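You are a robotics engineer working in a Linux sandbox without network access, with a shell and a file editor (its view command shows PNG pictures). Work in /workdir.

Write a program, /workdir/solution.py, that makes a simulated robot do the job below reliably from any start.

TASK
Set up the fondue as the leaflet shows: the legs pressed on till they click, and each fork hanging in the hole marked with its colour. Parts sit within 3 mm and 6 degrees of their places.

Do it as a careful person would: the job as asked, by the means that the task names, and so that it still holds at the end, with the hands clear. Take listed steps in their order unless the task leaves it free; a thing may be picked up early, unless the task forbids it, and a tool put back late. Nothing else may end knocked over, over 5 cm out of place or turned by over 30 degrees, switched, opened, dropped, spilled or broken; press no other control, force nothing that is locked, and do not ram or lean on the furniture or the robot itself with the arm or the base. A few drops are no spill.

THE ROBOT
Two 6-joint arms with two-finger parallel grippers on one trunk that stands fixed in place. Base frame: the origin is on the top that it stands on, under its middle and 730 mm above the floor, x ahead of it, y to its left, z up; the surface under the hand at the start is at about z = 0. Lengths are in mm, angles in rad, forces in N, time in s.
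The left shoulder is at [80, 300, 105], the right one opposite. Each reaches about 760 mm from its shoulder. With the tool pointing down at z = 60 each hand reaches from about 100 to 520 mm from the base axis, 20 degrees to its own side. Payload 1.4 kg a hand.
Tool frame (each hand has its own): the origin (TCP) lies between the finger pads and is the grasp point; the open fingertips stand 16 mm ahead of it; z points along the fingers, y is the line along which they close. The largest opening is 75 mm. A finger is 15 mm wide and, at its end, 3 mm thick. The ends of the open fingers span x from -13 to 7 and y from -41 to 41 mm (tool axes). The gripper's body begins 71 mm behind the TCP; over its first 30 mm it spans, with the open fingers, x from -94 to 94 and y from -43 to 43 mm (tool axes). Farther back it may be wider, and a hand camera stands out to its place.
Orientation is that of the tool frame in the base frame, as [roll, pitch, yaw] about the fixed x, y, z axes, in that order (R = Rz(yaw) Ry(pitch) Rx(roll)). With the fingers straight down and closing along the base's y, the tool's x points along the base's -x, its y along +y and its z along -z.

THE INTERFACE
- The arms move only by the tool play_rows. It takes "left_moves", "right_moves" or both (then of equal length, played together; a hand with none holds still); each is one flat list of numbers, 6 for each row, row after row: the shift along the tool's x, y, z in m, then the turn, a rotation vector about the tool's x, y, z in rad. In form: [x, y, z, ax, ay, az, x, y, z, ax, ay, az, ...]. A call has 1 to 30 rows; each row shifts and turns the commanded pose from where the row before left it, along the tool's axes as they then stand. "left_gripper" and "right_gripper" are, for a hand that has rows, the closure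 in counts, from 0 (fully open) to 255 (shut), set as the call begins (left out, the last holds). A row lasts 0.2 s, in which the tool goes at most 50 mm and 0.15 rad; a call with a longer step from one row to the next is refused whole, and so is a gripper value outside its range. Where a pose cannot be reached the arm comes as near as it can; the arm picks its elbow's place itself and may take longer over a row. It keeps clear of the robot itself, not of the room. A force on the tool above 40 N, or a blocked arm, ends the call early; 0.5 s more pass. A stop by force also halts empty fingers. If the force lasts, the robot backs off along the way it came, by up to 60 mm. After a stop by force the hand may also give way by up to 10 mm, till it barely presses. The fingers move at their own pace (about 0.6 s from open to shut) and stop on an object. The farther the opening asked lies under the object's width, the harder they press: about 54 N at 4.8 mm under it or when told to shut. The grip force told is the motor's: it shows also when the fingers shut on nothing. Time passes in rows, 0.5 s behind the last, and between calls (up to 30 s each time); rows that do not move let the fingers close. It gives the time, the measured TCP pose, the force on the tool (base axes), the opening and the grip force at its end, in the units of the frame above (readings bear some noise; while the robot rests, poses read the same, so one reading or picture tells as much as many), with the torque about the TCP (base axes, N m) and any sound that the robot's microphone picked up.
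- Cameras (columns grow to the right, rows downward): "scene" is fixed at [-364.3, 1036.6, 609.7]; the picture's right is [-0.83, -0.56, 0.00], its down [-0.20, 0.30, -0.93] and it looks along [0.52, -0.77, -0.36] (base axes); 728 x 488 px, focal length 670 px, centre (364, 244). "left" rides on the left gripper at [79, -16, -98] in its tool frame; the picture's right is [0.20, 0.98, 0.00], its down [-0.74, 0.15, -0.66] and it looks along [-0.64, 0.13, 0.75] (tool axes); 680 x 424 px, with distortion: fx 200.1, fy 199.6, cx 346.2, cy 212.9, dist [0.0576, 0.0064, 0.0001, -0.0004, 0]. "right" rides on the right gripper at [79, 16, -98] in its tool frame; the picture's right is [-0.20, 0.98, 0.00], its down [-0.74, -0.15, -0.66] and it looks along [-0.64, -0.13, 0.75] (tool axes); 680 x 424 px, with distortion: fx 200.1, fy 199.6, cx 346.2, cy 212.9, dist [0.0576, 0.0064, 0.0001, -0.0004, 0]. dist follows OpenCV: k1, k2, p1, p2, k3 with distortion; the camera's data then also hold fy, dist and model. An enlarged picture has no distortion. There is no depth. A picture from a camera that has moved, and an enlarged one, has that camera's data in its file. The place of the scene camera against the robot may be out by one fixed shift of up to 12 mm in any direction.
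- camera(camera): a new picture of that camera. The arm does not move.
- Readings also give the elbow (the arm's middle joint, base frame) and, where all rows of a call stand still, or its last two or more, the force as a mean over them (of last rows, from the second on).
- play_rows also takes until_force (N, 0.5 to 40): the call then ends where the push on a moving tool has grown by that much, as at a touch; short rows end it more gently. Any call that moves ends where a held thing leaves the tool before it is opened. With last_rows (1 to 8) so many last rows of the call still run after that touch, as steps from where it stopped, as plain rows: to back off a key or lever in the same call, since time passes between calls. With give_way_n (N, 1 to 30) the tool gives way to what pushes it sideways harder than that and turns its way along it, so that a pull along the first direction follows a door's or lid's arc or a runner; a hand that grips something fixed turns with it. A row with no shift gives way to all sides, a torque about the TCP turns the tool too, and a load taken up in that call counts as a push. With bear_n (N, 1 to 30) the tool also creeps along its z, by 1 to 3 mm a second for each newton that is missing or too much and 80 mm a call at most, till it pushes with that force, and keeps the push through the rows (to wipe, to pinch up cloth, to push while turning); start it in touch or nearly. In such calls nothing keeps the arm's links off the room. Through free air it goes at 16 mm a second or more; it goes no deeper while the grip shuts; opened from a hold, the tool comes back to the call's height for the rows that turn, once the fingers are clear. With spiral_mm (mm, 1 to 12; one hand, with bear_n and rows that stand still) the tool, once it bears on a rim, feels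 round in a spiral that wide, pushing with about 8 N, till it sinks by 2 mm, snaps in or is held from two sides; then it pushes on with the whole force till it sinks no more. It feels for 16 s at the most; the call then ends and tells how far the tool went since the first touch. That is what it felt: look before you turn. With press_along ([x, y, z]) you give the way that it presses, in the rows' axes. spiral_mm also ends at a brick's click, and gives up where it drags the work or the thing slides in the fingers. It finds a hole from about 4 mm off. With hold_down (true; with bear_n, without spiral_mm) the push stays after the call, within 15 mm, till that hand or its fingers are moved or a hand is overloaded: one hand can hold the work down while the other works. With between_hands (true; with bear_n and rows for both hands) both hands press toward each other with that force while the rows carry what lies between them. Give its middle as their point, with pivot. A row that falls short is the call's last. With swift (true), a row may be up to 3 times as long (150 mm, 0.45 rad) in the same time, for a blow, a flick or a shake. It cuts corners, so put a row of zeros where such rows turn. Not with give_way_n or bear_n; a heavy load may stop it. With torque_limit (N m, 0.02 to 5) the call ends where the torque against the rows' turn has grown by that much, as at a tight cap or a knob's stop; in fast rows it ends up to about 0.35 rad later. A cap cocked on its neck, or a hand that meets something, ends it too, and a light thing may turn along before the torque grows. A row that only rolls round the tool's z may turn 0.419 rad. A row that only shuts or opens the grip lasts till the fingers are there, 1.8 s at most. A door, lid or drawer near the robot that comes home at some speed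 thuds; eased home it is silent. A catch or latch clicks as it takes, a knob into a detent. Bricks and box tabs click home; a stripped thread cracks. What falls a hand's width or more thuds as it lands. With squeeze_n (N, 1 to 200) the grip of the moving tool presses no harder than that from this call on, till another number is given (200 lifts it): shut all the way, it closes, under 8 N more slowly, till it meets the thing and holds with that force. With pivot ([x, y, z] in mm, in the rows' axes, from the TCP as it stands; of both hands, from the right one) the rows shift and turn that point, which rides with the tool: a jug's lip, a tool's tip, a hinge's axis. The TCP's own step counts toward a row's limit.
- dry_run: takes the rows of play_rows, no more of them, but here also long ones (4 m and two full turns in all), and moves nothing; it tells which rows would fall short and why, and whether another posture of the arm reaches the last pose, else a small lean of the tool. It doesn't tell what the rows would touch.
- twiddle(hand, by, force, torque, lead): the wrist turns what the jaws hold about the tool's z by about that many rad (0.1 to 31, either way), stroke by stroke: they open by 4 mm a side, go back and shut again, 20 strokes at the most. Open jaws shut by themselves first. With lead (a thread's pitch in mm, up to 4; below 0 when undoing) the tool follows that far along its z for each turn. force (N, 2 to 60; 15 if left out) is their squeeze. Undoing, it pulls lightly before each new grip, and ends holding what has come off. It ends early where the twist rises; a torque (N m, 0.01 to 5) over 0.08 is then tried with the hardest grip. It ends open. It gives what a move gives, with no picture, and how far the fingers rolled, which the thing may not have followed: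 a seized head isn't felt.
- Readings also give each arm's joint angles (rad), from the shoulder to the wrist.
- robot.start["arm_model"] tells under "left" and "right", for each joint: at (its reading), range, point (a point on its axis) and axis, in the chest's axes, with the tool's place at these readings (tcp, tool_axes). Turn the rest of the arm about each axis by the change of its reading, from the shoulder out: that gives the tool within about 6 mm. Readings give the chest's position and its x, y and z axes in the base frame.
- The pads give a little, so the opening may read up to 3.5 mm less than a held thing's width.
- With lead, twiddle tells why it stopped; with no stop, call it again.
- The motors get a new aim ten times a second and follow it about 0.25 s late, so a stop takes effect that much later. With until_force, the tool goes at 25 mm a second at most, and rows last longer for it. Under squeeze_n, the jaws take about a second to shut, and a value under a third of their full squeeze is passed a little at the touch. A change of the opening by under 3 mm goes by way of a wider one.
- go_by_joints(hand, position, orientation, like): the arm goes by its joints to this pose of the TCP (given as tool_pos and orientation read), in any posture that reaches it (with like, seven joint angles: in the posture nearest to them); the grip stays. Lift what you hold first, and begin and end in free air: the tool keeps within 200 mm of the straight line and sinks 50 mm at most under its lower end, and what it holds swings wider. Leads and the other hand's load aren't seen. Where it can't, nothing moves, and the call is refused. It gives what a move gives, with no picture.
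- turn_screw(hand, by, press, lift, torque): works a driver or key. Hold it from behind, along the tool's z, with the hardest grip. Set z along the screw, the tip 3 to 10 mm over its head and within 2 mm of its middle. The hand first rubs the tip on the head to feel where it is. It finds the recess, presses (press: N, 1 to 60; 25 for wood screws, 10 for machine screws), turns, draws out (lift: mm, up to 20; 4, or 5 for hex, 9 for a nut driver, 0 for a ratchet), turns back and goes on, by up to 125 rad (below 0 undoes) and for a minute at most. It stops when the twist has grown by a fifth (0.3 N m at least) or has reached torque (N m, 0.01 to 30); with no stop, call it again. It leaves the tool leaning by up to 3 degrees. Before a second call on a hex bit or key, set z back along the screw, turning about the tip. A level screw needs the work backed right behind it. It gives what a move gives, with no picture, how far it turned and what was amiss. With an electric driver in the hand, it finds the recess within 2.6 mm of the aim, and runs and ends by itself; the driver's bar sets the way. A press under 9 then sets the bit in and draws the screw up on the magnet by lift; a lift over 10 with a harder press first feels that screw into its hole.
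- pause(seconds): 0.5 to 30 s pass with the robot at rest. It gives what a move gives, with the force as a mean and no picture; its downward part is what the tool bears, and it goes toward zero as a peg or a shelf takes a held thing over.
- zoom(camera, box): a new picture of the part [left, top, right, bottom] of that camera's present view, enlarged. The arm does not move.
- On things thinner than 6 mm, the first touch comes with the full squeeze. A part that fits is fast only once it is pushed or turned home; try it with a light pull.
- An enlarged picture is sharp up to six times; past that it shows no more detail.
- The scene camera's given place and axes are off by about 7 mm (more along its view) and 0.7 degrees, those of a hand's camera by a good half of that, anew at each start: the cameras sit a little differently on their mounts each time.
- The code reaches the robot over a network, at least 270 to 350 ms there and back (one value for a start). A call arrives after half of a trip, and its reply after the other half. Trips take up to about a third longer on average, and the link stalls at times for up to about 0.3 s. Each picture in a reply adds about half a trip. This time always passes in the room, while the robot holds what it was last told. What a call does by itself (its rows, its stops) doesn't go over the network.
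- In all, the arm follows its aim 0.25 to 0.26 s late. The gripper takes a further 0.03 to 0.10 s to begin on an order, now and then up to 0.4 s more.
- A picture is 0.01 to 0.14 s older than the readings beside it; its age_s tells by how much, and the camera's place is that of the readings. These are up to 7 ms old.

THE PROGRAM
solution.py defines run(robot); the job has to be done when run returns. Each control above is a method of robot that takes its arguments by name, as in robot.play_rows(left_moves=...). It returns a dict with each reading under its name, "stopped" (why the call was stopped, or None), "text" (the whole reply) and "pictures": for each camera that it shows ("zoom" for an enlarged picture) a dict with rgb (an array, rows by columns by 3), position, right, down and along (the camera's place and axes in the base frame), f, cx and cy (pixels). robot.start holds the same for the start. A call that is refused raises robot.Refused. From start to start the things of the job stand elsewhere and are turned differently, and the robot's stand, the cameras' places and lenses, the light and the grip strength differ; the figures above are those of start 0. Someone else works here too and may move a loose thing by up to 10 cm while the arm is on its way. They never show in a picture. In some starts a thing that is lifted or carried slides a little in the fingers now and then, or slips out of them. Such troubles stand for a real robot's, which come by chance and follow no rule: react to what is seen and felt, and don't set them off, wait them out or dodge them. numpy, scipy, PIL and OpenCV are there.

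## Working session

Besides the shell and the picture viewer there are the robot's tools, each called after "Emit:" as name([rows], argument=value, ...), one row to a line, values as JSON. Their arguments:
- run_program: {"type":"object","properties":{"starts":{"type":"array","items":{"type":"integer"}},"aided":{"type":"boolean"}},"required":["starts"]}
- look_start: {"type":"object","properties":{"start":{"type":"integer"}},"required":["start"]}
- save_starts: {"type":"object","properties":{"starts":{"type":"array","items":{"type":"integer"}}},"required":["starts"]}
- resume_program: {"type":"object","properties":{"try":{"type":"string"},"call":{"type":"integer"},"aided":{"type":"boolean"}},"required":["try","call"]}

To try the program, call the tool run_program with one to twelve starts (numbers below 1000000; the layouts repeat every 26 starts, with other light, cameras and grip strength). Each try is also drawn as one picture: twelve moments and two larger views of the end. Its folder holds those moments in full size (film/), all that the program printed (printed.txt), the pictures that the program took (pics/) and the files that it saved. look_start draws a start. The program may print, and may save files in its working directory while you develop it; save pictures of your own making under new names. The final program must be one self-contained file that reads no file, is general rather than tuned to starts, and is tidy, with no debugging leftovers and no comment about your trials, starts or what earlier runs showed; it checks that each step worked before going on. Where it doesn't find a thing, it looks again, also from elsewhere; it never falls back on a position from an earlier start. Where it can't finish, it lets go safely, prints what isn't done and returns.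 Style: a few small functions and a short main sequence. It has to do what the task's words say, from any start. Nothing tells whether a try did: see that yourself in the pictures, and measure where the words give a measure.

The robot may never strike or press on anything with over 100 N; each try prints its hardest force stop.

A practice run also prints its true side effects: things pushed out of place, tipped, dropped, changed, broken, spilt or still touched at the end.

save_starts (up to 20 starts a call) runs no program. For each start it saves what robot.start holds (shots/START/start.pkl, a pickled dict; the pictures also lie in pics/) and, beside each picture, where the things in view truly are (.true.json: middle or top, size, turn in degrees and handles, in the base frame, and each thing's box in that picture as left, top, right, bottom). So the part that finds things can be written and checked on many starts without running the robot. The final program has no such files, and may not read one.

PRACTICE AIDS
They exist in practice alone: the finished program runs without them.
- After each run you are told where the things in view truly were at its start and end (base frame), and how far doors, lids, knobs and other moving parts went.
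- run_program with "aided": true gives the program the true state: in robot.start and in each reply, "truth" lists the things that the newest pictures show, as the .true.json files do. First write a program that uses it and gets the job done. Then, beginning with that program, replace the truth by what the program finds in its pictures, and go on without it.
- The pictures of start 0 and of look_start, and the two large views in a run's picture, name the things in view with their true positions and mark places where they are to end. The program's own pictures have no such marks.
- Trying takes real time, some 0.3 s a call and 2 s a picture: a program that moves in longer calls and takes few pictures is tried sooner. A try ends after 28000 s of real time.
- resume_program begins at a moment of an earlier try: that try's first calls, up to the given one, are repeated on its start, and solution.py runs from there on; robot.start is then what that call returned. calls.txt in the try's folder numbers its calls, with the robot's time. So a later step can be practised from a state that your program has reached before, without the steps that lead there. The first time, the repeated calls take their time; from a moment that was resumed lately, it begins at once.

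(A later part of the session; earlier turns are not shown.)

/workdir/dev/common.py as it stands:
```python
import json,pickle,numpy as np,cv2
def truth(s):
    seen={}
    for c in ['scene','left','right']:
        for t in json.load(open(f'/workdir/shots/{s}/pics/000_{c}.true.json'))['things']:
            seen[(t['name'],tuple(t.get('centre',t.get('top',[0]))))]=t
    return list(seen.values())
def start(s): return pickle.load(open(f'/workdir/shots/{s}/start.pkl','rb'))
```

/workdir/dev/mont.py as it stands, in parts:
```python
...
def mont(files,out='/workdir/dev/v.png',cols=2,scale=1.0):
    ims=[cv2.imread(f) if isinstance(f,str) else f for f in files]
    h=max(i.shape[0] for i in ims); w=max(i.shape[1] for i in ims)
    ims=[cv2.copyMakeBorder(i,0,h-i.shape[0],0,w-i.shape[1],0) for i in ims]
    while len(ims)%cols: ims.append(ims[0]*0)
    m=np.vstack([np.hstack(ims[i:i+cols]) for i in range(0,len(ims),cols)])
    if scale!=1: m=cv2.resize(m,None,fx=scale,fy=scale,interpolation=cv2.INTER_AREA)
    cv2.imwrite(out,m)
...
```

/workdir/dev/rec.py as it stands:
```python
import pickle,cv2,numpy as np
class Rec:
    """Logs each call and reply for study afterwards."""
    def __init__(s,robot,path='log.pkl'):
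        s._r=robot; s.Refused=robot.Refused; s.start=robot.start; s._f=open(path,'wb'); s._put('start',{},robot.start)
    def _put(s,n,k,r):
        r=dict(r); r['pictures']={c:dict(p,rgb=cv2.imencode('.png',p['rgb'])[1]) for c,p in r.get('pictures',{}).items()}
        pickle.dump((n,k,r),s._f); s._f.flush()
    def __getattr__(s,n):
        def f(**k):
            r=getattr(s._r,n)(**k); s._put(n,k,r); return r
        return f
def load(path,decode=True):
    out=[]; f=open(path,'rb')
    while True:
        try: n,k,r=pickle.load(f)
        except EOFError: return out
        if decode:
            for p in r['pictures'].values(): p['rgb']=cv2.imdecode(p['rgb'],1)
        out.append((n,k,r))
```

Emit:
run_program(starts=[26,27,28,29,30,31,32,33,34,35,36,37], aided=true)

```text
start 26: the program ran to its end; ended at 51 s after 28 calls; force stops 0; side effects: none; picture: runs/010_start26/film.png
truly, at the start (base frame, mm): fondue board middle [270.0, 10.0, 14.0], turned -90.0 degrees; burner cup middle [432.0, -7.0, 10.0], turned 132.0 degrees; tea light middle [227.0, -338.0, 8.0], turned 9.0 degrees; pot ring middle [227.0, 241.0, 18.0], turned -93.0 degrees; fondue pot middle [381.0, -398.0, 35.0], turned -82.0 degrees; fondue fork middle [282.0, -143.0, 89.0], turned -92.0 degrees; fondue fork middle [194.0, -140.0, 89.0], turned -92.0 degrees; fondue fork middle [326.0, -145.0, 89.0], turned -92.0 degrees; fondue fork middle [238.0, -142.0, 89.0], turned -92.0 degrees; fondue leg middle [216.0, 383.0, 53.0], turned -87.0 degrees; fondue leg middle [262.0, 385.0, 53.0], turned -87.0 degrees; fondue leg middle [308.0, 387.0, 53.0], turned -87.0 degrees; fondue leg middle [354.0, 389.0, 53.0], turned -87.0 degrees; peg board middle [285.0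, 386.0, 10.0], turned 3.0 degrees; lamp slat middle [404.0, 490.0, 71.0], turned 0.0 degrees; ring rest middle [227.0, 241.0, 7.0], turned -93.0 degrees
truly, at the end (base frame, mm): fondue board middle [270.0, 10.0, 14.0], turned -90.0 degrees; burner cup middle [432.0, -7.0, 10.0], turned 132.0 degrees; tea light middle [227.0, -338.0, 8.0], turned 9.0 degrees; pot ring middle [227.0, 241.0, 18.0], turned -93.0 degrees; fondue pot middle [381.0, -398.0, 35.0], turned -82.0 degrees; fondue fork middle [282.0, -143.0, 89.0], turned -92.0 degrees; fondue fork middle [194.0, -140.0, 89.0], turned -92.0 degrees; fondue fork middle [326.0, -145.0, 89.0], turned -92.0 degrees; fondue fork middle [238.0, -142.0, 89.0], turned -92.0 degrees; fondue leg middle [216.0, 383.0, 53.0], turned -87.0 degrees; fondue leg middle [262.0, 385.0, 53.0], turned -87.0 degrees; fondue leg middle [308.0, 387.0, 53.0], turned -87.0 degrees; fondue leg middle [354.0, 389.0, 53.0], turned -87.0 degrees; light bulb middle [245.0, 505.0, 43.0], turned -90.0 degrees; bulb block middle [245.0, 505.0, 11.0], turned -90.0 degrees; medium trivet bar middle [170.0, -540.0, 9.0], turned 0.0 degrees

start 27: the program ran to its end; ended at 54 s after 28 calls; force stops 0; side effects: none; picture: runs/010_start27/film.png
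truly, at the start (base frame, mm): fondue board middle [295.0, 105.0, 14.0], turned -91.0 degrees; burner cup middle [26.0, -124.0, 10.0], turned -97.0 degrees; tea light middle [348.0, -249.0, 8.0], turned 155.0 degrees; pot ring middle [348.0, 336.0, 18.0], turned -95.0 degrees; fondue pot middle [509.0, -251.0, 35.0], turned -40.0 degrees; fondue fork middle [206.0, -67.0, 89.0], turned -98.0 degrees; fondue fork middle [119.0, -55.0, 89.0], turned -98.0 degrees; fondue fork middle [250.0, -72.0, 89.0], turned -98.0 degrees; fondue fork middle [163.0, -61.0, 89.0], turned -98.0 degrees; fondue leg middle [155.0, 484.0, 53.0], turned -85.0 degrees; fondue leg middle [201.0, 487.0, 53.0], turned -85.0 degrees; fondue leg middle [247.0, 491.0, 53.0], turned -85.0 degrees; fondue leg middle [293.0, 495.0, 53.0], turned -85.0 degrees; ring rest middle [348.0, 336.0, 7.0], turned -95.0 degrees; sample sign middle [390.0, -495.0, 20.0], turned -90.0 degrees; leaflet middle [607.0, 133.0, 133.0], turned -95.0 degrees
truly, at the end (base frame, mm): fondue board middle [295.0, 105.0, 14.0], turned -91.0 degrees; burner cup middle [26.0, -124.0, 10.0], turned -97.0 degrees; tea light middle [348.0, -249.0, 8.0], turned 155.0 degrees; pot ring middle [348.0, 336.0, 18.0], turned -95.0 degrees; fondue pot middle [509.0, -251.0, 35.0], turned -40.0 degrees; fondue fork middle [206.0, -67.0, 89.0], turned -98.0 degrees; fondue fork middle [119.0, -55.0, 89.0], turned -98.0 degrees; fondue fork middle [250.0, -72.0, 89.0], turned -98.0 degrees; fondue fork middle [163.0, -61.0, 89.0], turned -98.0 degrees; fondue leg middle [247.0, 491.0, 53.0], turned -85.0 degrees; fondue leg middle [293.0, 495.0, 53.0], turned -85.0 degrees; light bulb middle [245.0, 605.0, 43.0], turned -90.0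 degrees; long trivet bar middle [170.0, -485.0, 9.0], turned 0.0 degrees; peg board middle [224.0, 489.0, 10.0], turned 5.0 degrees; medium trivet bar middle [170.0, -440.0, 9.0], turned 0.0 degrees; medium trivet bar middle [170.0, -530.0, 9.0], turned 0.0 degrees

start 28: the program ran to its end; ended at 50 s after 28 calls; force stops 0; side effects: none; picture: runs/010_start28/film.png
truly, at the start (base frame, mm): fondue board middle [263.0, 61.0, 14.0], turned -89.0 degrees; burner cup middle [414.0, -1.0, 10.0], turned 27.0 degrees; tea light middle [129.0, -239.0, 8.0], turned -79.0 degrees; pot ring middle [297.0, 282.0, 18.0], turned -93.0 degrees; fondue pot middle [362.0, -289.0, 35.0], turned 130.0 degrees; fondue fork middle [329.0, -111.0, 89.0], turned -88.0 degrees; fondue fork middle [241.0, -115.0, 89.0], turned -88.0 degrees; fondue fork middle [373.0, -110.0, 89.0], turned -88.0 degrees; fondue fork middle [285.0, -113.0, 89.0], turned -88.0 degrees; fondue leg middle [145.0, 429.0, 53.0], turned -85.0 degrees; fondue leg middle [191.0, 433.0, 53.0], turned -85.0 degrees; fondue leg middle [236.0, 437.0, 53.0], turned -85.0 degrees; fondue leg middle [282.0, 441.0, 53.0], turned -85.0 degrees; ring rest middle [297.0, 282.0, 7.0], turned -93.0 degrees; fork holder middle [307.0, -112.0, 43.0], turned 2.0 degrees; lamp slat middle [404.0, 540.0, 71.0], turned 0.0 degrees
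truly, at the end (base frame, mm): fondue board middle [263.0, 61.0, 14.0], turned -89.0 degrees; burner cup middle [414.0, -1.0, 10.0], turned 27.0 degrees; tea light middle [129.0, -239.0, 8.0], turned -79.0 degrees; pot ring middle [297.0, 282.0, 18.0], turned -93.0 degrees; fondue pot middle [362.0, -289.0, 35.0], turned 130.0 degrees; fondue fork middle [329.0, -111.0, 89.0], turned -88.0 degrees; fondue fork middle [241.0, -115.0, 89.0], turned -88.0 degrees; fondue fork middle [373.0, -110.0, 89.0], turned -88.0 degrees; fondue fork middle [285.0, -113.0, 89.0], turned -88.0 degrees; fondue leg middle [282.0, 441.0, 53.0], turned -85.0 degrees; light bulb middle [245.0, 555.0, 43.0], turned -90.0 degrees; medium trivet bar middle [170.0, -490.0, 9.0], turned 0.0 degrees; peg board middle [213.0, 435.0, 10.0], turned 5.0 degrees; long trivet bar middle [170.0, -535.0, 9.0], turned 0.0 degrees; bulb block middle [245.0, 555.0, 11.0], turned -90.0 degrees; medium trivet bar middle [170.0, -580.0, 9.0], turned 0.0 degrees

start 29: the program ran to its end; ended at 52 s after 28 calls; force stops 0; side effects: none; picture: runs/010_start29/film.png
truly, at the start (base frame, mm): fondue board middle [277.0, 97.0, 14.0], turned -90.0 degrees; burner cup middle [34.0, -124.0, 10.0], turned 99.0 degrees; tea light middle [144.0, -230.0, 8.0], turned 124.0 degrees; pot ring middle [248.0, 325.0, 18.0], turned -88.0 degrees; fondue pot middle [354.0, -194.0, 35.0], turned -1.0 degrees; fondue fork middle [319.0, -52.0, 89.0], turned -89.0 degrees; fondue fork middle [231.0, -54.0, 89.0], turned -89.0 degrees; fondue fork middle [363.0, -51.0, 89.0], turned -89.0 degrees; fondue fork middle [275.0, -53.0, 89.0], turned -89.0 degrees; fondue leg middle [116.0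, 480.0, 53.0], turned -88.0 degrees; fondue leg middle [162.0, 482.0, 53.0], turned -88.0 degrees; fondue leg middle [208.0, 484.0, 53.0], turned -88.0 degrees; fondue leg middle [254.0, 485.0, 53.0], turned -88.0 degrees; ring rest middle [248.0, 325.0, 7.0], turned -88.0 degrees; sample sign middle [390.0, -495.0, 20.0], turned -90.0 degrees; fork holder middle [297.0, -52.0, 43.0], turned 1.0 degrees
truly, at the end (base frame, mm): fondue board middle [277.0, 97.0, 14.0], turned -90.0 degrees; burner cup middle [34.0, -124.0, 10.0], turned 99.0 degrees; tea light middle [144.0, -230.0, 8.0], turned 124.0 degrees; pot ring middle [248.0, 325.0, 18.0], turned -88.0 degrees; fondue pot middle [354.0, -194.0, 35.0], turned -1.0 degrees; fondue fork middle [319.0, -52.0, 89.0], turned -89.0 degrees; fondue fork middle [231.0, -54.0, 89.0], turned -89.0 degrees; fondue fork middle [363.0, -51.0, 89.0], turned -89.0 degrees; fondue fork middle [275.0, -53.0, 89.0], turned -89.0 degrees; fondue leg middle [254.0, 485.0, 53.0], turned -88.0 degrees; light bulb middle [245.0, 605.0, 43.0], turned -90.0 degrees; peg board middle [185.0, 483.0, 10.0], turned 2.0 degrees; long trivet bar middle [170.0, -485.0, 9.0], turned 0.0 degrees; medium trivet bar middle [170.0, -440.0, 9.0], turned 0.0 degrees; medium trivet bar middle [170.0, -530.0, 9.0], turned 0.0 degrees; bulb block middle [245.0, 605.0, 11.0], turned -90.0 degrees

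start 30: the program ran to its end; ended at 50 s after 28 calls; force stops 0; side effects: none; picture: runs/010_start30/film.png
truly, at the start (base frame, mm): fondue board middle [270.0, 110.0, 14.0], turned -90.0 degrees; tea light middle [297.0, -188.0, 8.0], turned 138.0 degrees; pot ring middle [262.0, 334.0, 18.0], turned -83.0 degrees; fondue pot middle [430.0, -227.0, 35.0], turned 99.0 degrees; fondue fork middle [312.0, -40.0, 89.0], turned -90.0 degrees; fondue fork middle [224.0, -40.0, 89.0], turned -90.0 degrees; fondue fork middle [356.0, -40.0, 89.0], turned -90.0 degrees; fondue fork middle [268.0, -40.0, 89.0], turned -90.0 degrees; fondue leg middle [225.0, 522.0, 53.0], turned -98.0 degrees; fondue leg middle [271.0, 516.0, 53.0], turned -98.0 degrees; fondue leg middle [316.0, 510.0, 53.0], turned -98.0 degrees; fondue leg middle [362.0, 504.0, 53.0], turned -98.0 degrees; ring rest middle [262.0, 334.0, 7.0], turned -83.0 degrees; leaflet middle [588.0, 181.0, 133.0], turned -103.0 degrees; sample sign middle [390.0, -495.0, 20.0], turned -90.0 degrees; peg board middle [294.0, 513.0, 10.0], turned -8.0 degrees
truly, at the end (base frame, mm): fondue board middle [270.0, 110.0, 14.0], turned -90.0 degrees; burner cup middle [133.0, -150.0, 10.0], turned -104.0 degrees; tea light middle [297.0, -188.0, 8.0], turned 138.0 degrees; pot ring middle [262.0, 334.0, 18.0], turned -83.0 degrees; fondue pot middle [430.0, -227.0, 35.0], turned 99.0 degrees; fondue fork middle [312.0, -40.0, 89.0], turned -90.0 degrees; fondue fork middle [224.0, -40.0, 89.0], turned -90.0 degrees; fondue fork middle [356.0, -40.0, 89.0], turned -90.0 degrees; fondue fork middle [268.0, -40.0, 89.0], turned -90.0 degrees; fondue leg middle [225.0, 522.0, 53.0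], turned -98.0 degrees; fondue leg middle [271.0, 516.0, 53.0], turned -98.0 degrees; fondue leg middle [316.0, 510.0, 53.0], turned -98.0 degrees; fondue leg middle [362.0, 504.0, 53.0], turned -98.0 degrees; light bulb middle [245.0, 605.0, 43.0], turned -90.0 degrees; long trivet bar middle [170.0, -485.0, 9.0], turned 0.0 degrees; medium trivet bar middle [170.0, -440.0, 9.0], turned 0.0 degrees

start 31: the program ran to its end; ended at 50 s after 28 calls; force stops 0; side effects: none; picture: runs/010_start31/film.png
truly, at the start (base frame, mm): fondue board middle [233.0, 12.0, 14.0], turned -101.0 degrees; burner cup middle [15.0, -103.0, 10.0], turned -99.0 degrees; tea light middle [123.0, -216.0, 8.0], turned 71.0 degrees; pot ring middle [291.0, 245.0, 18.0], turned -92.0 degrees; fondue pot middle [331.0, -348.0, 35.0], turned -111.0 degrees; fondue fork middle [332.0, -159.0, 89.0], turned -87.0 degrees; fondue fork middle [244.0, -163.0, 89.0], turned -87.0 degrees; fondue fork middle [376.0, -157.0, 89.0], turned -87.0 degrees; fondue fork middle [288.0, -161.0, 89.0], turned -87.0 degrees; fondue leg middle [245.0, 396.0, 53.0], turned -95.0 degrees; fondue leg middle [291.0, 392.0, 53.0], turned -95.0 degrees; fondue leg middle [337.0, 388.0, 53.0], turned -95.0 degrees; ring rest middle [291.0, 245.0, 7.0], turned -92.0 degrees; fork holder middle [310.0, -160.0, 43.0], turned 3.0 degrees; peg board middle [268.0, 394.0, 10.0], turned -5.0 degrees; lamp slat middle [404.0, 490.0, 71.0], turned 0.0 degrees
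truly, at the end (base frame, mm): fondue board middle [233.0, 12.0, 14.0], turned -101.0 degrees; burner cup middle [15.0, -103.0, 10.0], turned -99.0 degrees; pot ring middle [291.0, 245.0, 18.0], turned -92.0 degrees; fondue pot middle [331.0, -348.0, 35.0], turned -111.0 degrees; fondue fork middle [332.0, -159.0, 89.0], turned -87.0 degrees; fondue fork middle [244.0, -163.0, 89.0], turned -87.0 degrees; fondue fork middle [376.0, -157.0, 89.0], turned -87.0 degrees; fondue fork middle [288.0, -161.0, 89.0], turned -87.0 degrees; fondue leg middle [199.0, 400.0, 53.0], turned -95.0 degrees; fondue leg middle [245.0, 396.0, 53.0], turned -95.0 degrees; fondue leg middle [291.0, 392.0, 53.0], turned -95.0 degrees; fondue leg middle [337.0, 388.0, 53.0], turned -95.0 degrees; light bulb middle [245.0, 505.0, 43.0], turned -90.0 degrees; bulb block middle [245.0, 505.0, 11.0], turned -90.0 degrees; medium trivet bar middle [170.0, -540.0, 9.0], turned 0.0 degrees; long trivet bar middle [170.0, -585.0, 9.0], turned 0.0 degrees

start 32: the program ran to its end; ended at 53 s after 28 calls; force stops 0; side effects: none; picture: runs/010_start32/film.png
truly, at the start (base frame, mm): fondue board middle [227.0, 114.0, 14.0], turned -92.0 degrees; burner cup middle [417.0, 45.0, 10.0], turned 104.0 degrees; tea light middle [31.0, -177.0, 8.0], turned -160.0 degrees; pot ring middle [257.0, 348.0, 18.0], turned -91.0 degrees; fondue pot middle [386.0, -206.0, 35.0], turned -21.0 degrees; fondue fork middle [319.0, -54.0, 89.0], turned -88.0 degrees; fondue fork middle [231.0, -57.0, 89.0], turned -88.0 degrees; fondue fork middle [363.0, -52.0, 89.0], turned -88.0 degrees; fondue fork middle [275.0, -55.0, 89.0], turned -88.0 degrees; fondue leg middle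 [247.0, 521.0, 53.0], turned -89.0 degrees; fondue leg middle [293.0, 522.0, 53.0], turned -89.0 degrees; fondue leg middle [339.0, 523.0, 53.0], turned -89.0 degrees; fondue leg middle [385.0, 524.0, 53.0], turned -89.0 degrees; ring rest middle [257.0, 348.0, 7.0], turned -91.0 degrees; sample sign middle [390.0, -495.0, 20.0], turned -90.0 degrees; leaflet middle [601.0, 162.0, 133.0], turned -91.0 degrees
truly, at the end (base frame, mm): fondue board middle [227.0, 114.0, 14.0], turned -92.0 degrees; burner cup middle [417.0, 45.0, 10.0], turned 104.0 degrees; tea light middle [31.0, -177.0, 8.0], turned -160.0 degrees; pot ring middle [257.0, 348.0, 18.0], turned -91.0 degrees; fondue pot middle [386.0, -206.0, 35.0], turned -21.0 degrees; fondue fork middle [319.0, -54.0, 89.0], turned -88.0 degrees; fondue fork middle [231.0, -57.0, 89.0], turned -88.0 degrees; fondue fork middle [363.0, -52.0, 89.0], turned -88.0 degrees; fondue fork middle [275.0, -55.0, 89.0], turned -88.0 degrees; fondue leg middle [247.0, 521.0, 53.0], turned -89.0 degrees; fondue leg middle [293.0, 522.0, 53.0], turned -89.0 degrees; fondue leg middle [339.0, 523.0, 53.0], turned -89.0 degrees; fondue leg middle [385.0, 524.0, 53.0], turned -89.0 degrees; light bulb middle [245.0, 605.0, 43.0], turned -90.0 degrees; long trivet bar middle [170.0, -485.0, 9.0], turned 0.0 degrees; medium trivet bar middle [170.0, -440.0, 9.0], turned 0.0 degrees

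start 33: the program ran to its end; ended at 52 s after 28 calls; force stops 0; side effects: none; picture: runs/010_start33/film.png
truly, at the start (base frame, mm): fondue board middle [254.0, 106.0, 14.0], turned -83.0 degrees; burner cup middle [44.0, -170.0, 10.0], turned -73.0 degrees; tea light middle [183.0, -153.0, 8.0], turned -40.0 degrees; pot ring middle [270.0, 341.0, 18.0], turned -86.0 degrees; fondue pot middle [385.0, -276.0, 35.0], turned -7.0 degrees; fondue fork middle [353.0, -72.0, 89.0], turned -91.0 degrees; fondue fork middle [265.0, -70.0, 89.0], turned -91.0 degrees; fondue fork middle [397.0, -72.0, 89.0], turned -91.0 degrees; fondue fork middle [309.0, -71.0, 89.0], turned -91.0 degrees; fondue leg middle [231.0, 502.0, 53.0], turned -90.0 degrees; fondue leg middle [277.0, 502.0, 53.0], turned -90.0 degrees; fondue leg middle [323.0, 502.0, 53.0], turned -90.0 degrees; fondue leg middle [369.0, 502.0, 53.0], turned -90.0 degrees; leaflet middle [552.0, 226.0, 133.0], turned -91.0 degrees; ring rest middle [270.0, 341.0, 7.0], turned -86.0 degrees; sample sign middle [390.0, -495.0, 20.0], turned -90.0 degrees
truly, at the end (base frame, mm): fondue board middle [254.0, 106.0, 14.0], turned -83.0 degrees; burner cup middle [44.0, -170.0, 10.0], turned -73.0 degrees; tea light middle [183.0, -153.0, 8.0], turned -40.0 degrees; pot ring middle [270.0, 341.0, 18.0], turned -86.0 degrees; fondue pot middle [385.0, -276.0, 35.0], turned -7.0 degrees; fondue fork middle [353.0, -72.0, 89.0], turned -91.0 degrees; fondue fork middle [265.0, -70.0, 89.0], turned -91.0 degrees; fondue fork middle [309.0, -71.0, 89.0], turned -91.0 degrees; fondue leg middle [231.0, 502.0, 53.0], turned -90.0 degrees; fondue leg middle [277.0, 502.0, 53.0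], turned -90.0 degrees; fondue leg middle [323.0, 502.0, 53.0], turned -90.0 degrees; fondue leg middle [369.0, 502.0, 53.0], turned -90.0 degrees; light bulb middle [245.0, 605.0, 43.0], turned -90.0 degrees; long trivet bar middle [170.0, -485.0, 9.0], turned 0.0 degrees; medium trivet bar middle [170.0, -440.0, 9.0], turned 0.0 degrees; medium trivet bar middle [170.0, -530.0, 9.0], turned 0.0 degrees

start 34: the program ran to its end; ended at 50 s after 28 calls; force stops 0; side effects: none; picture: runs/010_start34/film.png
truly, at the start (base frame, mm): fondue board middle [270.0, 110.0, 14.0], turned -90.0 degrees; burner cup middle [230.0, -128.0, 10.0], turned -72.0 degrees; tea light middle [110.0, -110.0, 8.0], turned -22.0 degrees; pot ring middle [315.0, 331.0, 18.0], turned -86.0 degrees; fondue pot middle [379.0, -247.0, 35.0], turned 0.0 degrees; fondue fork middle [300.0, -44.0, 89.0], turned -93.0 degrees; fondue fork middle [212.0, -38.0, 89.0], turned -93.0 degrees; fondue fork middle [344.0, -46.0, 89.0], turned -93.0 degrees; fondue fork middle [256.0, -41.0, 89.0], turned -93.0 degrees; fondue leg middle [237.0, 515.0, 53.0], turned -88.0 degrees; fondue leg middle [283.0, 517.0, 53.0], turned -88.0 degrees; fondue leg middle [329.0, 519.0, 53.0], turned -88.0 degrees; fondue leg middle [375.0, 521.0, 53.0], turned -88.0 degrees; ring rest middle [315.0, 331.0, 7.0], turned -86.0 degrees; sample sign middle [390.0, -495.0, 20.0], turned -90.0 degrees; peg board middle [306.0, 518.0, 10.0], turned 2.0 degrees
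truly, at the end (base frame, mm): fondue board middle [270.0, 110.0, 14.0], turned -90.0 degrees; burner cup middle [230.0, -128.0, 10.0], turned -72.0 degrees; tea light middle [110.0, -110.0, 8.0], turned -22.0 degrees; pot ring middle [315.0, 331.0, 18.0], turned -86.0 degrees; fondue pot middle [379.0, -247.0, 35.0], turned 0.0 degrees; fondue fork middle [300.0, -44.0, 89.0], turned -93.0 degrees; fondue fork middle [212.0, -38.0, 89.0], turned -93.0 degrees; fondue fork middle [344.0, -46.0, 89.0], turned -93.0 degrees; fondue fork middle [256.0, -41.0, 89.0], turned -93.0 degrees; fondue leg middle [237.0, 515.0, 53.0], turned -88.0 degrees; fondue leg middle [283.0, 517.0, 53.0], turned -88.0 degrees; fondue leg middle [329.0, 519.0, 53.0], turned -88.0 degrees; fondue leg middle [375.0, 521.0, 53.0], turned -88.0 degrees; light bulb middle [245.0, 605.0, 43.0], turned -90.0 degrees; long trivet bar middle [170.0, -485.0, 9.0], turned 0.0 degrees; medium trivet bar middle [170.0, -440.0, 9.0], turned 0.0 degrees

start 35: the program ran to its end; ended at 52 s after 28 calls; force stops 0; side effects: none; picture: runs/010_start35/film.png
truly, at the start (base frame, mm): fondue board middle [259.0, 60.0, 14.0], turned -87.0 degrees; burner cup middle [-12.0, -89.0, 10.0], turned -17.0 degrees; tea light middle [456.0, -109.0, 8.0], turned -20.0 degrees; pot ring middle [240.0, 280.0, 18.0], turned -90.0 degrees; fondue pot middle [373.0, -293.0, 35.0], turned 100.0 degrees; fondue fork middle [297.0, -101.0, 89.0], turned -92.0 degrees; fondue fork middle [209.0, -98.0, 89.0], turned -92.0 degrees; fondue fork middle [341.0, -103.0, 89.0], turned -92.0 degrees; fondue fork middle [253.0, -100.0, 89.0], turned -92.0 degrees; fondue leg middle [145.0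, 457.0, 53.0], turned -92.0 degrees; fondue leg middle [191.0, 455.0, 53.0], turned -92.0 degrees; fondue leg middle [237.0, 453.0, 53.0], turned -92.0 degrees; fondue leg middle [283.0, 452.0, 53.0], turned -92.0 degrees; ring rest middle [240.0, 280.0, 7.0], turned -90.0 degrees; fork holder middle [275.0, -100.0, 43.0], turned -2.0 degrees; lamp slat middle [404.0, 540.0, 71.0], turned 0.0 degrees
truly, at the end (base frame, mm): fondue board middle [259.0, 60.0, 14.0], turned -87.0 degrees; burner cup middle [-12.0, -89.0, 10.0], turned -17.0 degrees; tea light middle [456.0, -109.0, 8.0], turned -20.0 degrees; pot ring middle [240.0, 280.0, 18.0], turned -90.0 degrees; fondue pot middle [373.0, -293.0, 35.0], turned 100.0 degrees; fondue fork middle [297.0, -101.0, 89.0], turned -92.0 degrees; fondue fork middle [209.0, -98.0, 89.0], turned -92.0 degrees; fondue fork middle [341.0, -103.0, 89.0], turned -92.0 degrees; fondue fork middle [253.0, -100.0, 89.0], turned -92.0 degrees; fondue leg middle [145.0, 457.0, 53.0], turned -92.0 degrees; fondue leg middle [191.0, 455.0, 53.0], turned -92.0 degrees; fondue leg middle [237.0, 453.0, 53.0], turned -92.0 degrees; fondue leg middle [283.0, 452.0, 53.0], turned -92.0 degrees; light bulb middle [245.0, 555.0, 43.0], turned -90.0 degrees; medium trivet bar middle [170.0, -490.0, 9.0], turned 0.0 degrees; peg board middle [214.0, 454.0, 10.0], turned -2.0 degrees

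start 36: the program ran to its end; ended at 51 s after 28 calls; force stops 0; side effects: none; picture: runs/010_start36/film.png
truly, at the start (base frame, mm): fondue board middle [270.0, 110.0, 14.0], turned -90.0 degrees; burner cup middle [134.0, -38.0, 10.0], turned -68.0 degrees; tea light middle [285.0, -328.0, 8.0], turned -152.0 degrees; pot ring middle [243.0, 339.0, 18.0], turned -86.0 degrees; fondue pot middle [338.0, -163.0, 35.0], turned 169.0 degrees; fondue fork middle [312.0, -40.0, 89.0], turned -90.0 degrees; fondue fork middle [224.0, -40.0, 89.0], turned -90.0 degrees; fondue fork middle [356.0, -40.0, 89.0], turned -90.0 degrees; fondue fork middle [268.0, -40.0, 89.0], turned -90.0 degrees; fondue leg middle [136.0, 510.0, 53.0], turned -91.0 degrees; fondue leg middle [182.0, 509.0, 53.0], turned -91.0 degrees; fondue leg middle [228.0, 508.0, 53.0], turned -91.0 degrees; fondue leg middle [274.0, 506.0, 53.0], turned -91.0 degrees; leaflet middle [566.0, 198.0, 133.0], turned -109.0 degrees; ring rest middle [243.0, 339.0, 7.0], turned -86.0 degrees; sample sign middle [390.0, -495.0, 20.0], turned -90.0 degrees
truly, at the end (base frame, mm): fondue board middle [270.0, 110.0, 14.0], turned -90.0 degrees; burner cup middle [134.0, -38.0, 10.0], turned -68.0 degrees; tea light middle [285.0, -328.0, 8.0], turned -152.0 degrees; pot ring middle [243.0, 339.0, 18.0], turned -86.0 degrees; fondue pot middle [338.0, -163.0, 35.0], turned 169.0 degrees; fondue fork middle [312.0, -40.0, 89.0], turned -90.0 degrees; fondue fork middle [224.0, -40.0, 89.0], turned -90.0 degrees; fondue fork middle [356.0, -40.0, 89.0], turned -90.0 degrees; fondue fork middle [268.0, -40.0, 89.0], turned -90.0 degrees; fondue leg middle [274.0, 506.0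, 53.0], turned -91.0 degrees; long trivet bar middle [170.0, -485.0, 9.0], turned 0.0 degrees; medium trivet bar middle [170.0, -440.0, 9.0], turned 0.0 degrees; medium trivet bar middle [170.0, -530.0, 9.0], turned 0.0 degrees; peg board middle [205.0, 508.0, 10.0], turned -1.0 degrees; ring rest middle [243.0, 339.0, 7.0], turned -86.0 degrees; sample sign middle [390.0, -495.0, 20.0], turned -90.0 degrees

start 37: the program ran to its end; ended at 51 s after 28 calls; force stops 0; side effects: none; picture: runs/010_start37/film.png
truly, at the start (base frame, mm): fondue board middle [244.0, 114.0, 14.0], turned -92.0 degrees; burner cup middle [101.0, -69.0, 10.0], turned -167.0 degrees; tea light middle [255.0, -304.0, 8.0], turned 104.0 degrees; pot ring middle [295.0, 339.0, 18.0], turned -96.0 degrees; fondue pot middle [369.0, -165.0, 35.0], turned 0.0 degrees; fondue fork middle [297.0, -46.0, 89.0], turned -91.0 degrees; fondue fork middle [209.0, -45.0, 89.0], turned -91.0 degrees; fondue fork middle [341.0, -47.0, 89.0], turned -91.0 degrees; fondue fork middle [253.0, -46.0, 89.0], turned -91.0 degrees; fondue leg middle [248.0, 506.0, 53.0], turned -97.0 degrees; fondue leg middle [293.0, 501.0, 53.0], turned -97.0 degrees; fondue leg middle [339.0, 495.0, 53.0], turned -97.0 degrees; fondue leg middle [385.0, 490.0, 53.0], turned -97.0 degrees; light bulb middle [245.0, 605.0, 43.0], turned -90.0 degrees; bulb block middle [245.0, 605.0, 11.0], turned -90.0 degrees; locking plate middle [235.0, 725.0, 9.0], turned -90.0 degrees
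truly, at the end (base frame, mm): fondue board middle [244.0, 114.0, 14.0], turned -92.0 degrees; burner cup middle [101.0, -69.0, 10.0], turned -167.0 degrees; tea light middle [255.0, -304.0, 8.0], turned 104.0 degrees; pot ring middle [295.0, 339.0, 18.0], turned -96.0 degrees; fondue pot middle [369.0, -165.0, 35.0], turned 0.0 degrees; fondue fork middle [297.0, -46.0, 89.0], turned -91.0 degrees; fondue fork middle [209.0, -45.0, 89.0], turned -91.0 degrees; fondue fork middle [341.0, -47.0, 89.0], turned -91.0 degrees; fondue fork middle [253.0, -46.0, 89.0], turned -91.0 degrees; fondue leg middle [248.0, 506.0, 53.0], turned -97.0 degrees; fondue leg middle [293.0, 501.0, 53.0], turned -97.0 degrees; fondue leg middle [339.0, 495.0, 53.0], turned -97.0 degrees; fondue leg middle [385.0, 490.0, 53.0], turned -97.0 degrees; long trivet bar middle [170.0, -485.0, 9.0], turned 0.0 degrees; medium trivet bar middle [170.0, -440.0, 9.0], turned 0.0 degrees; medium trivet bar middle [170.0, -530.0, 9.0], turned 0.0 degrees
```

Emit:
run_program(starts=[40,41,49,51], aided=true)

```text
start 40: the program ran to its end; ended at 53 s after 28 calls; force stops 0; side effects: none; picture: runs/011_start40/film.png
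truly, at the start (base frame, mm): fondue board middle [282.0, -491.0, 14.0], turned -87.0 degrees; burner cup middle [98.0, -831.0, 10.0], turned -37.0 degrees; tea light middle [175.0, -825.0, 8.0], turned -127.0 degrees; pot ring middle [370.0, -266.0, 18.0], turned -95.0 degrees; fondue pot middle [357.0, -811.0, 35.0], turned 149.0 degrees; fondue fork middle [310.0, -650.0, 89.0], turned -88.0 degrees; fondue fork middle [222.0, -654.0, 89.0], turned -88.0 degrees; fondue fork middle [353.0, -649.0, 89.0], turned -88.0 degrees; fondue fork middle [266.0, -652.0, 89.0], turned -88.0 degrees; fondue leg middle [195.0, -89.0, 53.0], turned -86.0 degrees; fondue leg middle [241.0, -86.0, 53.0], turned -86.0 degrees; fondue leg middle [287.0, -83.0, 53.0], turned -86.0 degrees; fondue leg middle [333.0, -79.0, 53.0], turned -86.0 degrees; ring rest middle [370.0, -266.0, 7.0], turned -95.0 degrees; lamp slat middle [404.0, 180.0, 71.0], turned 0.0 degrees; lamp slat middle [404.0, 142.0, 71.0], turned 0.0 degrees
truly, at the end (base frame, mm): fondue board middle [282.0, -491.0, 14.0], turned -87.0 degrees; burner cup middle [98.0, -831.0, 10.0], turned -37.0 degrees; tea light middle [175.0, -825.0, 8.0], turned -127.0 degrees; pot ring middle [370.0, -266.0, 18.0], turned -95.0 degrees; fondue pot middle [357.0, -811.0, 35.0], turned 149.0 degrees; fondue fork middle [310.0, -650.0, 89.0], turned -88.0 degrees; fondue fork middle [222.0, -654.0, 89.0], turned -88.0 degrees; fondue fork middle [353.0, -649.0, 89.0], turned -88.0 degrees; fondue fork middle [266.0, -652.0, 89.0], turned -88.0 degrees; fondue leg middle [195.0, -89.0, 53.0], turned -86.0 degrees; fondue leg middle [241.0, -86.0, 53.0], turned -86.0 degrees; fondue leg middle [287.0, -83.0, 53.0],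 turned -86.0 degrees; fondue leg middle [333.0, -79.0, 53.0], turned -86.0 degrees; fork holder middle [288.0, -651.0, 43.0], turned 2.0 degrees; ring rest middle [370.0, -266.0, 7.0], turned -95.0 degrees; lamp slat middle [404.0, 180.0, 71.0], turned 0.0 degrees

start 41: the program ran to its end; ended at 51 s after 28 calls; force stops 0; side effects: none; picture: runs/011_start41/film.png
truly, at the start (base frame, mm): fondue board middle [254.0, 43.0, 14.0], turned -88.0 degrees; burner cup middle [-13.0, -235.0, 10.0], turned -177.0 degrees; tea light middle [164.0, -134.0, 8.0], turned -180.0 degrees; pot ring middle [359.0, 291.0, 18.0], turned -85.0 degrees; fondue pot middle [364.0, -279.0, 35.0], turned -138.0 degrees; fondue fork middle [338.0, -107.0, 89.0], turned -90.0 degrees; fondue fork middle [250.0, -107.0, 89.0], turned -90.0 degrees; fondue fork middle [382.0, -107.0, 89.0], turned -90.0 degrees; fondue fork middle [294.0, -107.0, 89.0], turned -90.0 degrees; fondue leg middle [292.0, 472.0, 53.0], turned -98.0 degrees; fondue leg middle [338.0, 465.0, 53.0], turned -98.0 degrees; fondue leg middle [383.0, 458.0, 53.0], turned -98.0 degrees; fondue leg middle [429.0, 452.0, 53.0], turned -98.0 degrees; light bulb middle [245.0, 555.0, 43.0], turned -90.0 degrees; locking plate middle [235.0, 675.0, 9.0], turned -90.0 degrees; bulb block middle [245.0, 555.0, 11.0], turned -90.0 degrees
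truly, at the end (base frame, mm): fondue board middle [254.0, 43.0, 14.0], turned -88.0 degrees; burner cup middle [-13.0, -235.0, 10.0], turned -177.0 degrees; tea light middle [164.0, -134.0, 8.0], turned -180.0 degrees; pot ring middle [359.0, 291.0, 18.0], turned -85.0 degrees; fondue pot middle [364.0, -279.0, 35.0], turned -138.0 degrees; fondue fork middle [338.0, -107.0, 89.0], turned -90.0 degrees; fondue fork middle [250.0, -107.0, 89.0], turned -90.0 degrees; fondue fork middle [382.0, -107.0, 89.0], turned -90.0 degrees; fondue fork middle [294.0, -107.0, 89.0], turned -90.0 degrees; fondue leg middle [292.0, 472.0, 53.0], turned -98.0 degrees; fondue leg middle [338.0, 465.0, 53.0], turned -98.0 degrees; fondue leg middle [383.0, 458.0, 53.0], turned -98.0 degrees; fondue leg middle [429.0, 452.0, 53.0], turned -98.0 degrees; light bulb middle [245.0, 555.0, 43.0], turned -90.0 degrees; medium trivet bar middle [170.0, -490.0, 9.0], turned 0.0 degrees; long trivet bar middle [170.0, -535.0, 9.0], turned 0.0 degrees

start 49: the program ran to its end; ended at 50 s after 28 calls; force stops 0; side effects: none; picture: runs/011_start49/film.png
truly, at the start (base frame, mm): fondue board middle [281.0, -197.0, 14.0], turned -92.0 degrees; burner cup middle [224.0, -474.0, 10.0], turned 158.0 degrees; tea light middle [209.0, -617.0, 8.0], turned -148.0 degrees; pot ring middle [282.0, 33.0, 18.0], turned -88.0 degrees; fondue pot middle [377.0, -535.0, 35.0], turned -91.0 degrees; fondue fork middle [374.0, -364.0, 89.0], turned -78.0 degrees; fondue fork middle [288.0, -382.0, 89.0], turned -78.0 degrees; fondue fork middle [417.0, -354.0, 89.0], turned -78.0 degrees; fondue fork middle [331.0, -373.0, 89.0], turned -78.0 degrees; fondue leg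 middle [184.0, 179.0, 53.0], turned -77.0 degrees; fondue leg middle [229.0, 189.0, 53.0], turned -77.0 degrees; fondue leg middle [274.0, 199.0, 53.0], turned -77.0 degrees; fondue leg middle [319.0, 209.0, 53.0], turned -77.0 degrees; lamp slat middle [404.0, 290.0, 71.0], turned 0.0 degrees; lamp slat middle [404.0, 328.0, 71.0], turned 0.0 degrees; lamp slat middle [404.0, 366.0, 71.0], turned 0.0 degrees
truly, at the end (base frame, mm): fondue board middle [281.0, -197.0, 14.0], turned -92.0 degrees; burner cup middle [224.0, -474.0, 10.0], turned 158.0 degrees; tea light middle [209.0, -617.0, 8.0], turned -148.0 degrees; pot ring middle [282.0, 33.0, 18.0], turned -88.0 degrees; fondue pot middle [377.0, -535.0, 35.0], turned -91.0 degrees; fondue fork middle [374.0, -364.0, 89.0], turned -78.0 degrees; fondue fork middle [288.0, -382.0, 89.0], turned -78.0 degrees; fondue fork middle [417.0, -354.0, 89.0], turned -78.0 degrees; fondue fork middle [331.0, -373.0, 89.0], turned -78.0 degrees; fondue leg middle [319.0, 209.0, 53.0], turned -77.0 degrees; locking plate middle [235.0, 425.0, 9.0], turned -90.0 degrees; light bulb middle [245.0, 305.0, 43.0], turned -90.0 degrees; lamp slat middle [404.0, 480.0, 71.0], turned 0.0 degrees; lamp slat middle [404.0, 442.0, 71.0], turned 0.0 degrees; lamp slat middle [404.0, 404.0, 71.0], turned 0.0 degrees; lamp slat middle [404.0, 366.0, 71.0], turned 0.0 degrees

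start 51: the program ran to its end; ended at 53 s after 28 calls; force stops 0; side effects: none; picture: runs/011_start51/film.png
truly, at the start (base frame, mm): fondue board middle [270.0, 10.0, 14.0], turned -90.0 degrees; burner cup middle [156.0, -331.0, 10.0], turned 162.0 degrees; tea light middle [171.0, -239.0, 8.0], turned -83.0 degrees; pot ring middle [224.0, 223.0, 18.0], turned -89.0 degrees; fondue pot middle [327.0, -334.0, 35.0], turned 71.0 degrees; fondue fork middle [328.0, -154.0, 89.0], turned -90.0 degrees; fondue fork middle [240.0, -153.0, 89.0], turned -90.0 degrees; fondue fork middle [372.0, -154.0, 89.0], turned -90.0 degrees; fondue fork middle [284.0, -153.0, 89.0], turned -90.0 degrees; fondue leg middle [301.0, 394.0, 53.0], turned -88.0 degrees; fondue leg middle [347.0, 395.0, 53.0], turned -88.0 degrees; fondue leg middle [393.0, 396.0, 53.0], turned -88.0 degrees; fondue leg middle [439.0, 397.0, 53.0], turned -88.0 degrees; peg board middle [370.0, 396.0, 10.0], turned 2.0 degrees; fork holder middle [306.0, -154.0, 43.0], turned 0.0 degrees; lamp slat middle [404.0, 490.0, 71.0], turned 0.0 degrees
truly, at the end (base frame, mm): fondue board middle [270.0, 10.0, 14.0], turned -90.0 degrees; burner cup middle [156.0, -331.0, 10.0], turned 162.0 degrees; tea light middle [171.0, -239.0, 8.0], turned -83.0 degrees; pot ring middle [224.0, 223.0, 18.0], turned -89.0 degrees; fondue pot middle [327.0, -334.0, 35.0], turned 71.0 degrees; fondue fork middle [328.0, -154.0, 89.0], turned -90.0 degrees; fondue fork middle [240.0, -153.0, 89.0], turned -90.0 degrees; fondue fork middle [372.0, -154.0, 89.0], turned -90.0 degrees; fondue fork middle [284.0, -153.0, 89.0], turned -90.0 degrees; fondue leg middle [301.0, 394.0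, 53.0], turned -88.0 degrees; fondue leg middle [347.0, 395.0, 53.0], turned -88.0 degrees; fondue leg middle [393.0, 396.0, 53.0], turned -88.0 degrees; fondue leg middle [439.0, 397.0, 53.0], turned -88.0 degrees; light bulb middle [245.0, 505.0, 43.0], turned -90.0 degrees; bulb block middle [245.0, 505.0, 11.0], turned -90.0 degrees; medium trivet bar middle [170.0, -540.0, 9.0], turned 0.0 degrees
```

```bash
cd /workdir/dev; python3 - <<'E'
from rec import load; from mont import mont; import numpy as np,glob
L=load(glob.glob('../runs/*_start40/log.pkl')[0]); P=[r['pictures']['zoom'] for n,k,r in L if n=='zoom']
print([(p['f'],p['cx'],p['cy'],p['rgb'].shape) for p in (P[0],P[5])],L[0][2]['pictures']['left']['f'],L[0][2]['pictures']['left']['cx'])
mont([P[i]['rgb'][...,::-1] for i in (0,2,3,6,7,8,9,10)],cols=2)
from common import *
print({(start(s)['pictures'][c]['f'],start(s)['pictures'][c]['rgb'].shape) for s in range(26) for c in ('left','right')})
E
```

```text
[(212.1, 343.8, 212.5, (423, 680, 3)), (405.8, 350.7, 172.8, (423, 680, 3))] 200.1 346.2
{(200.1, (424, 680, 3))}
```

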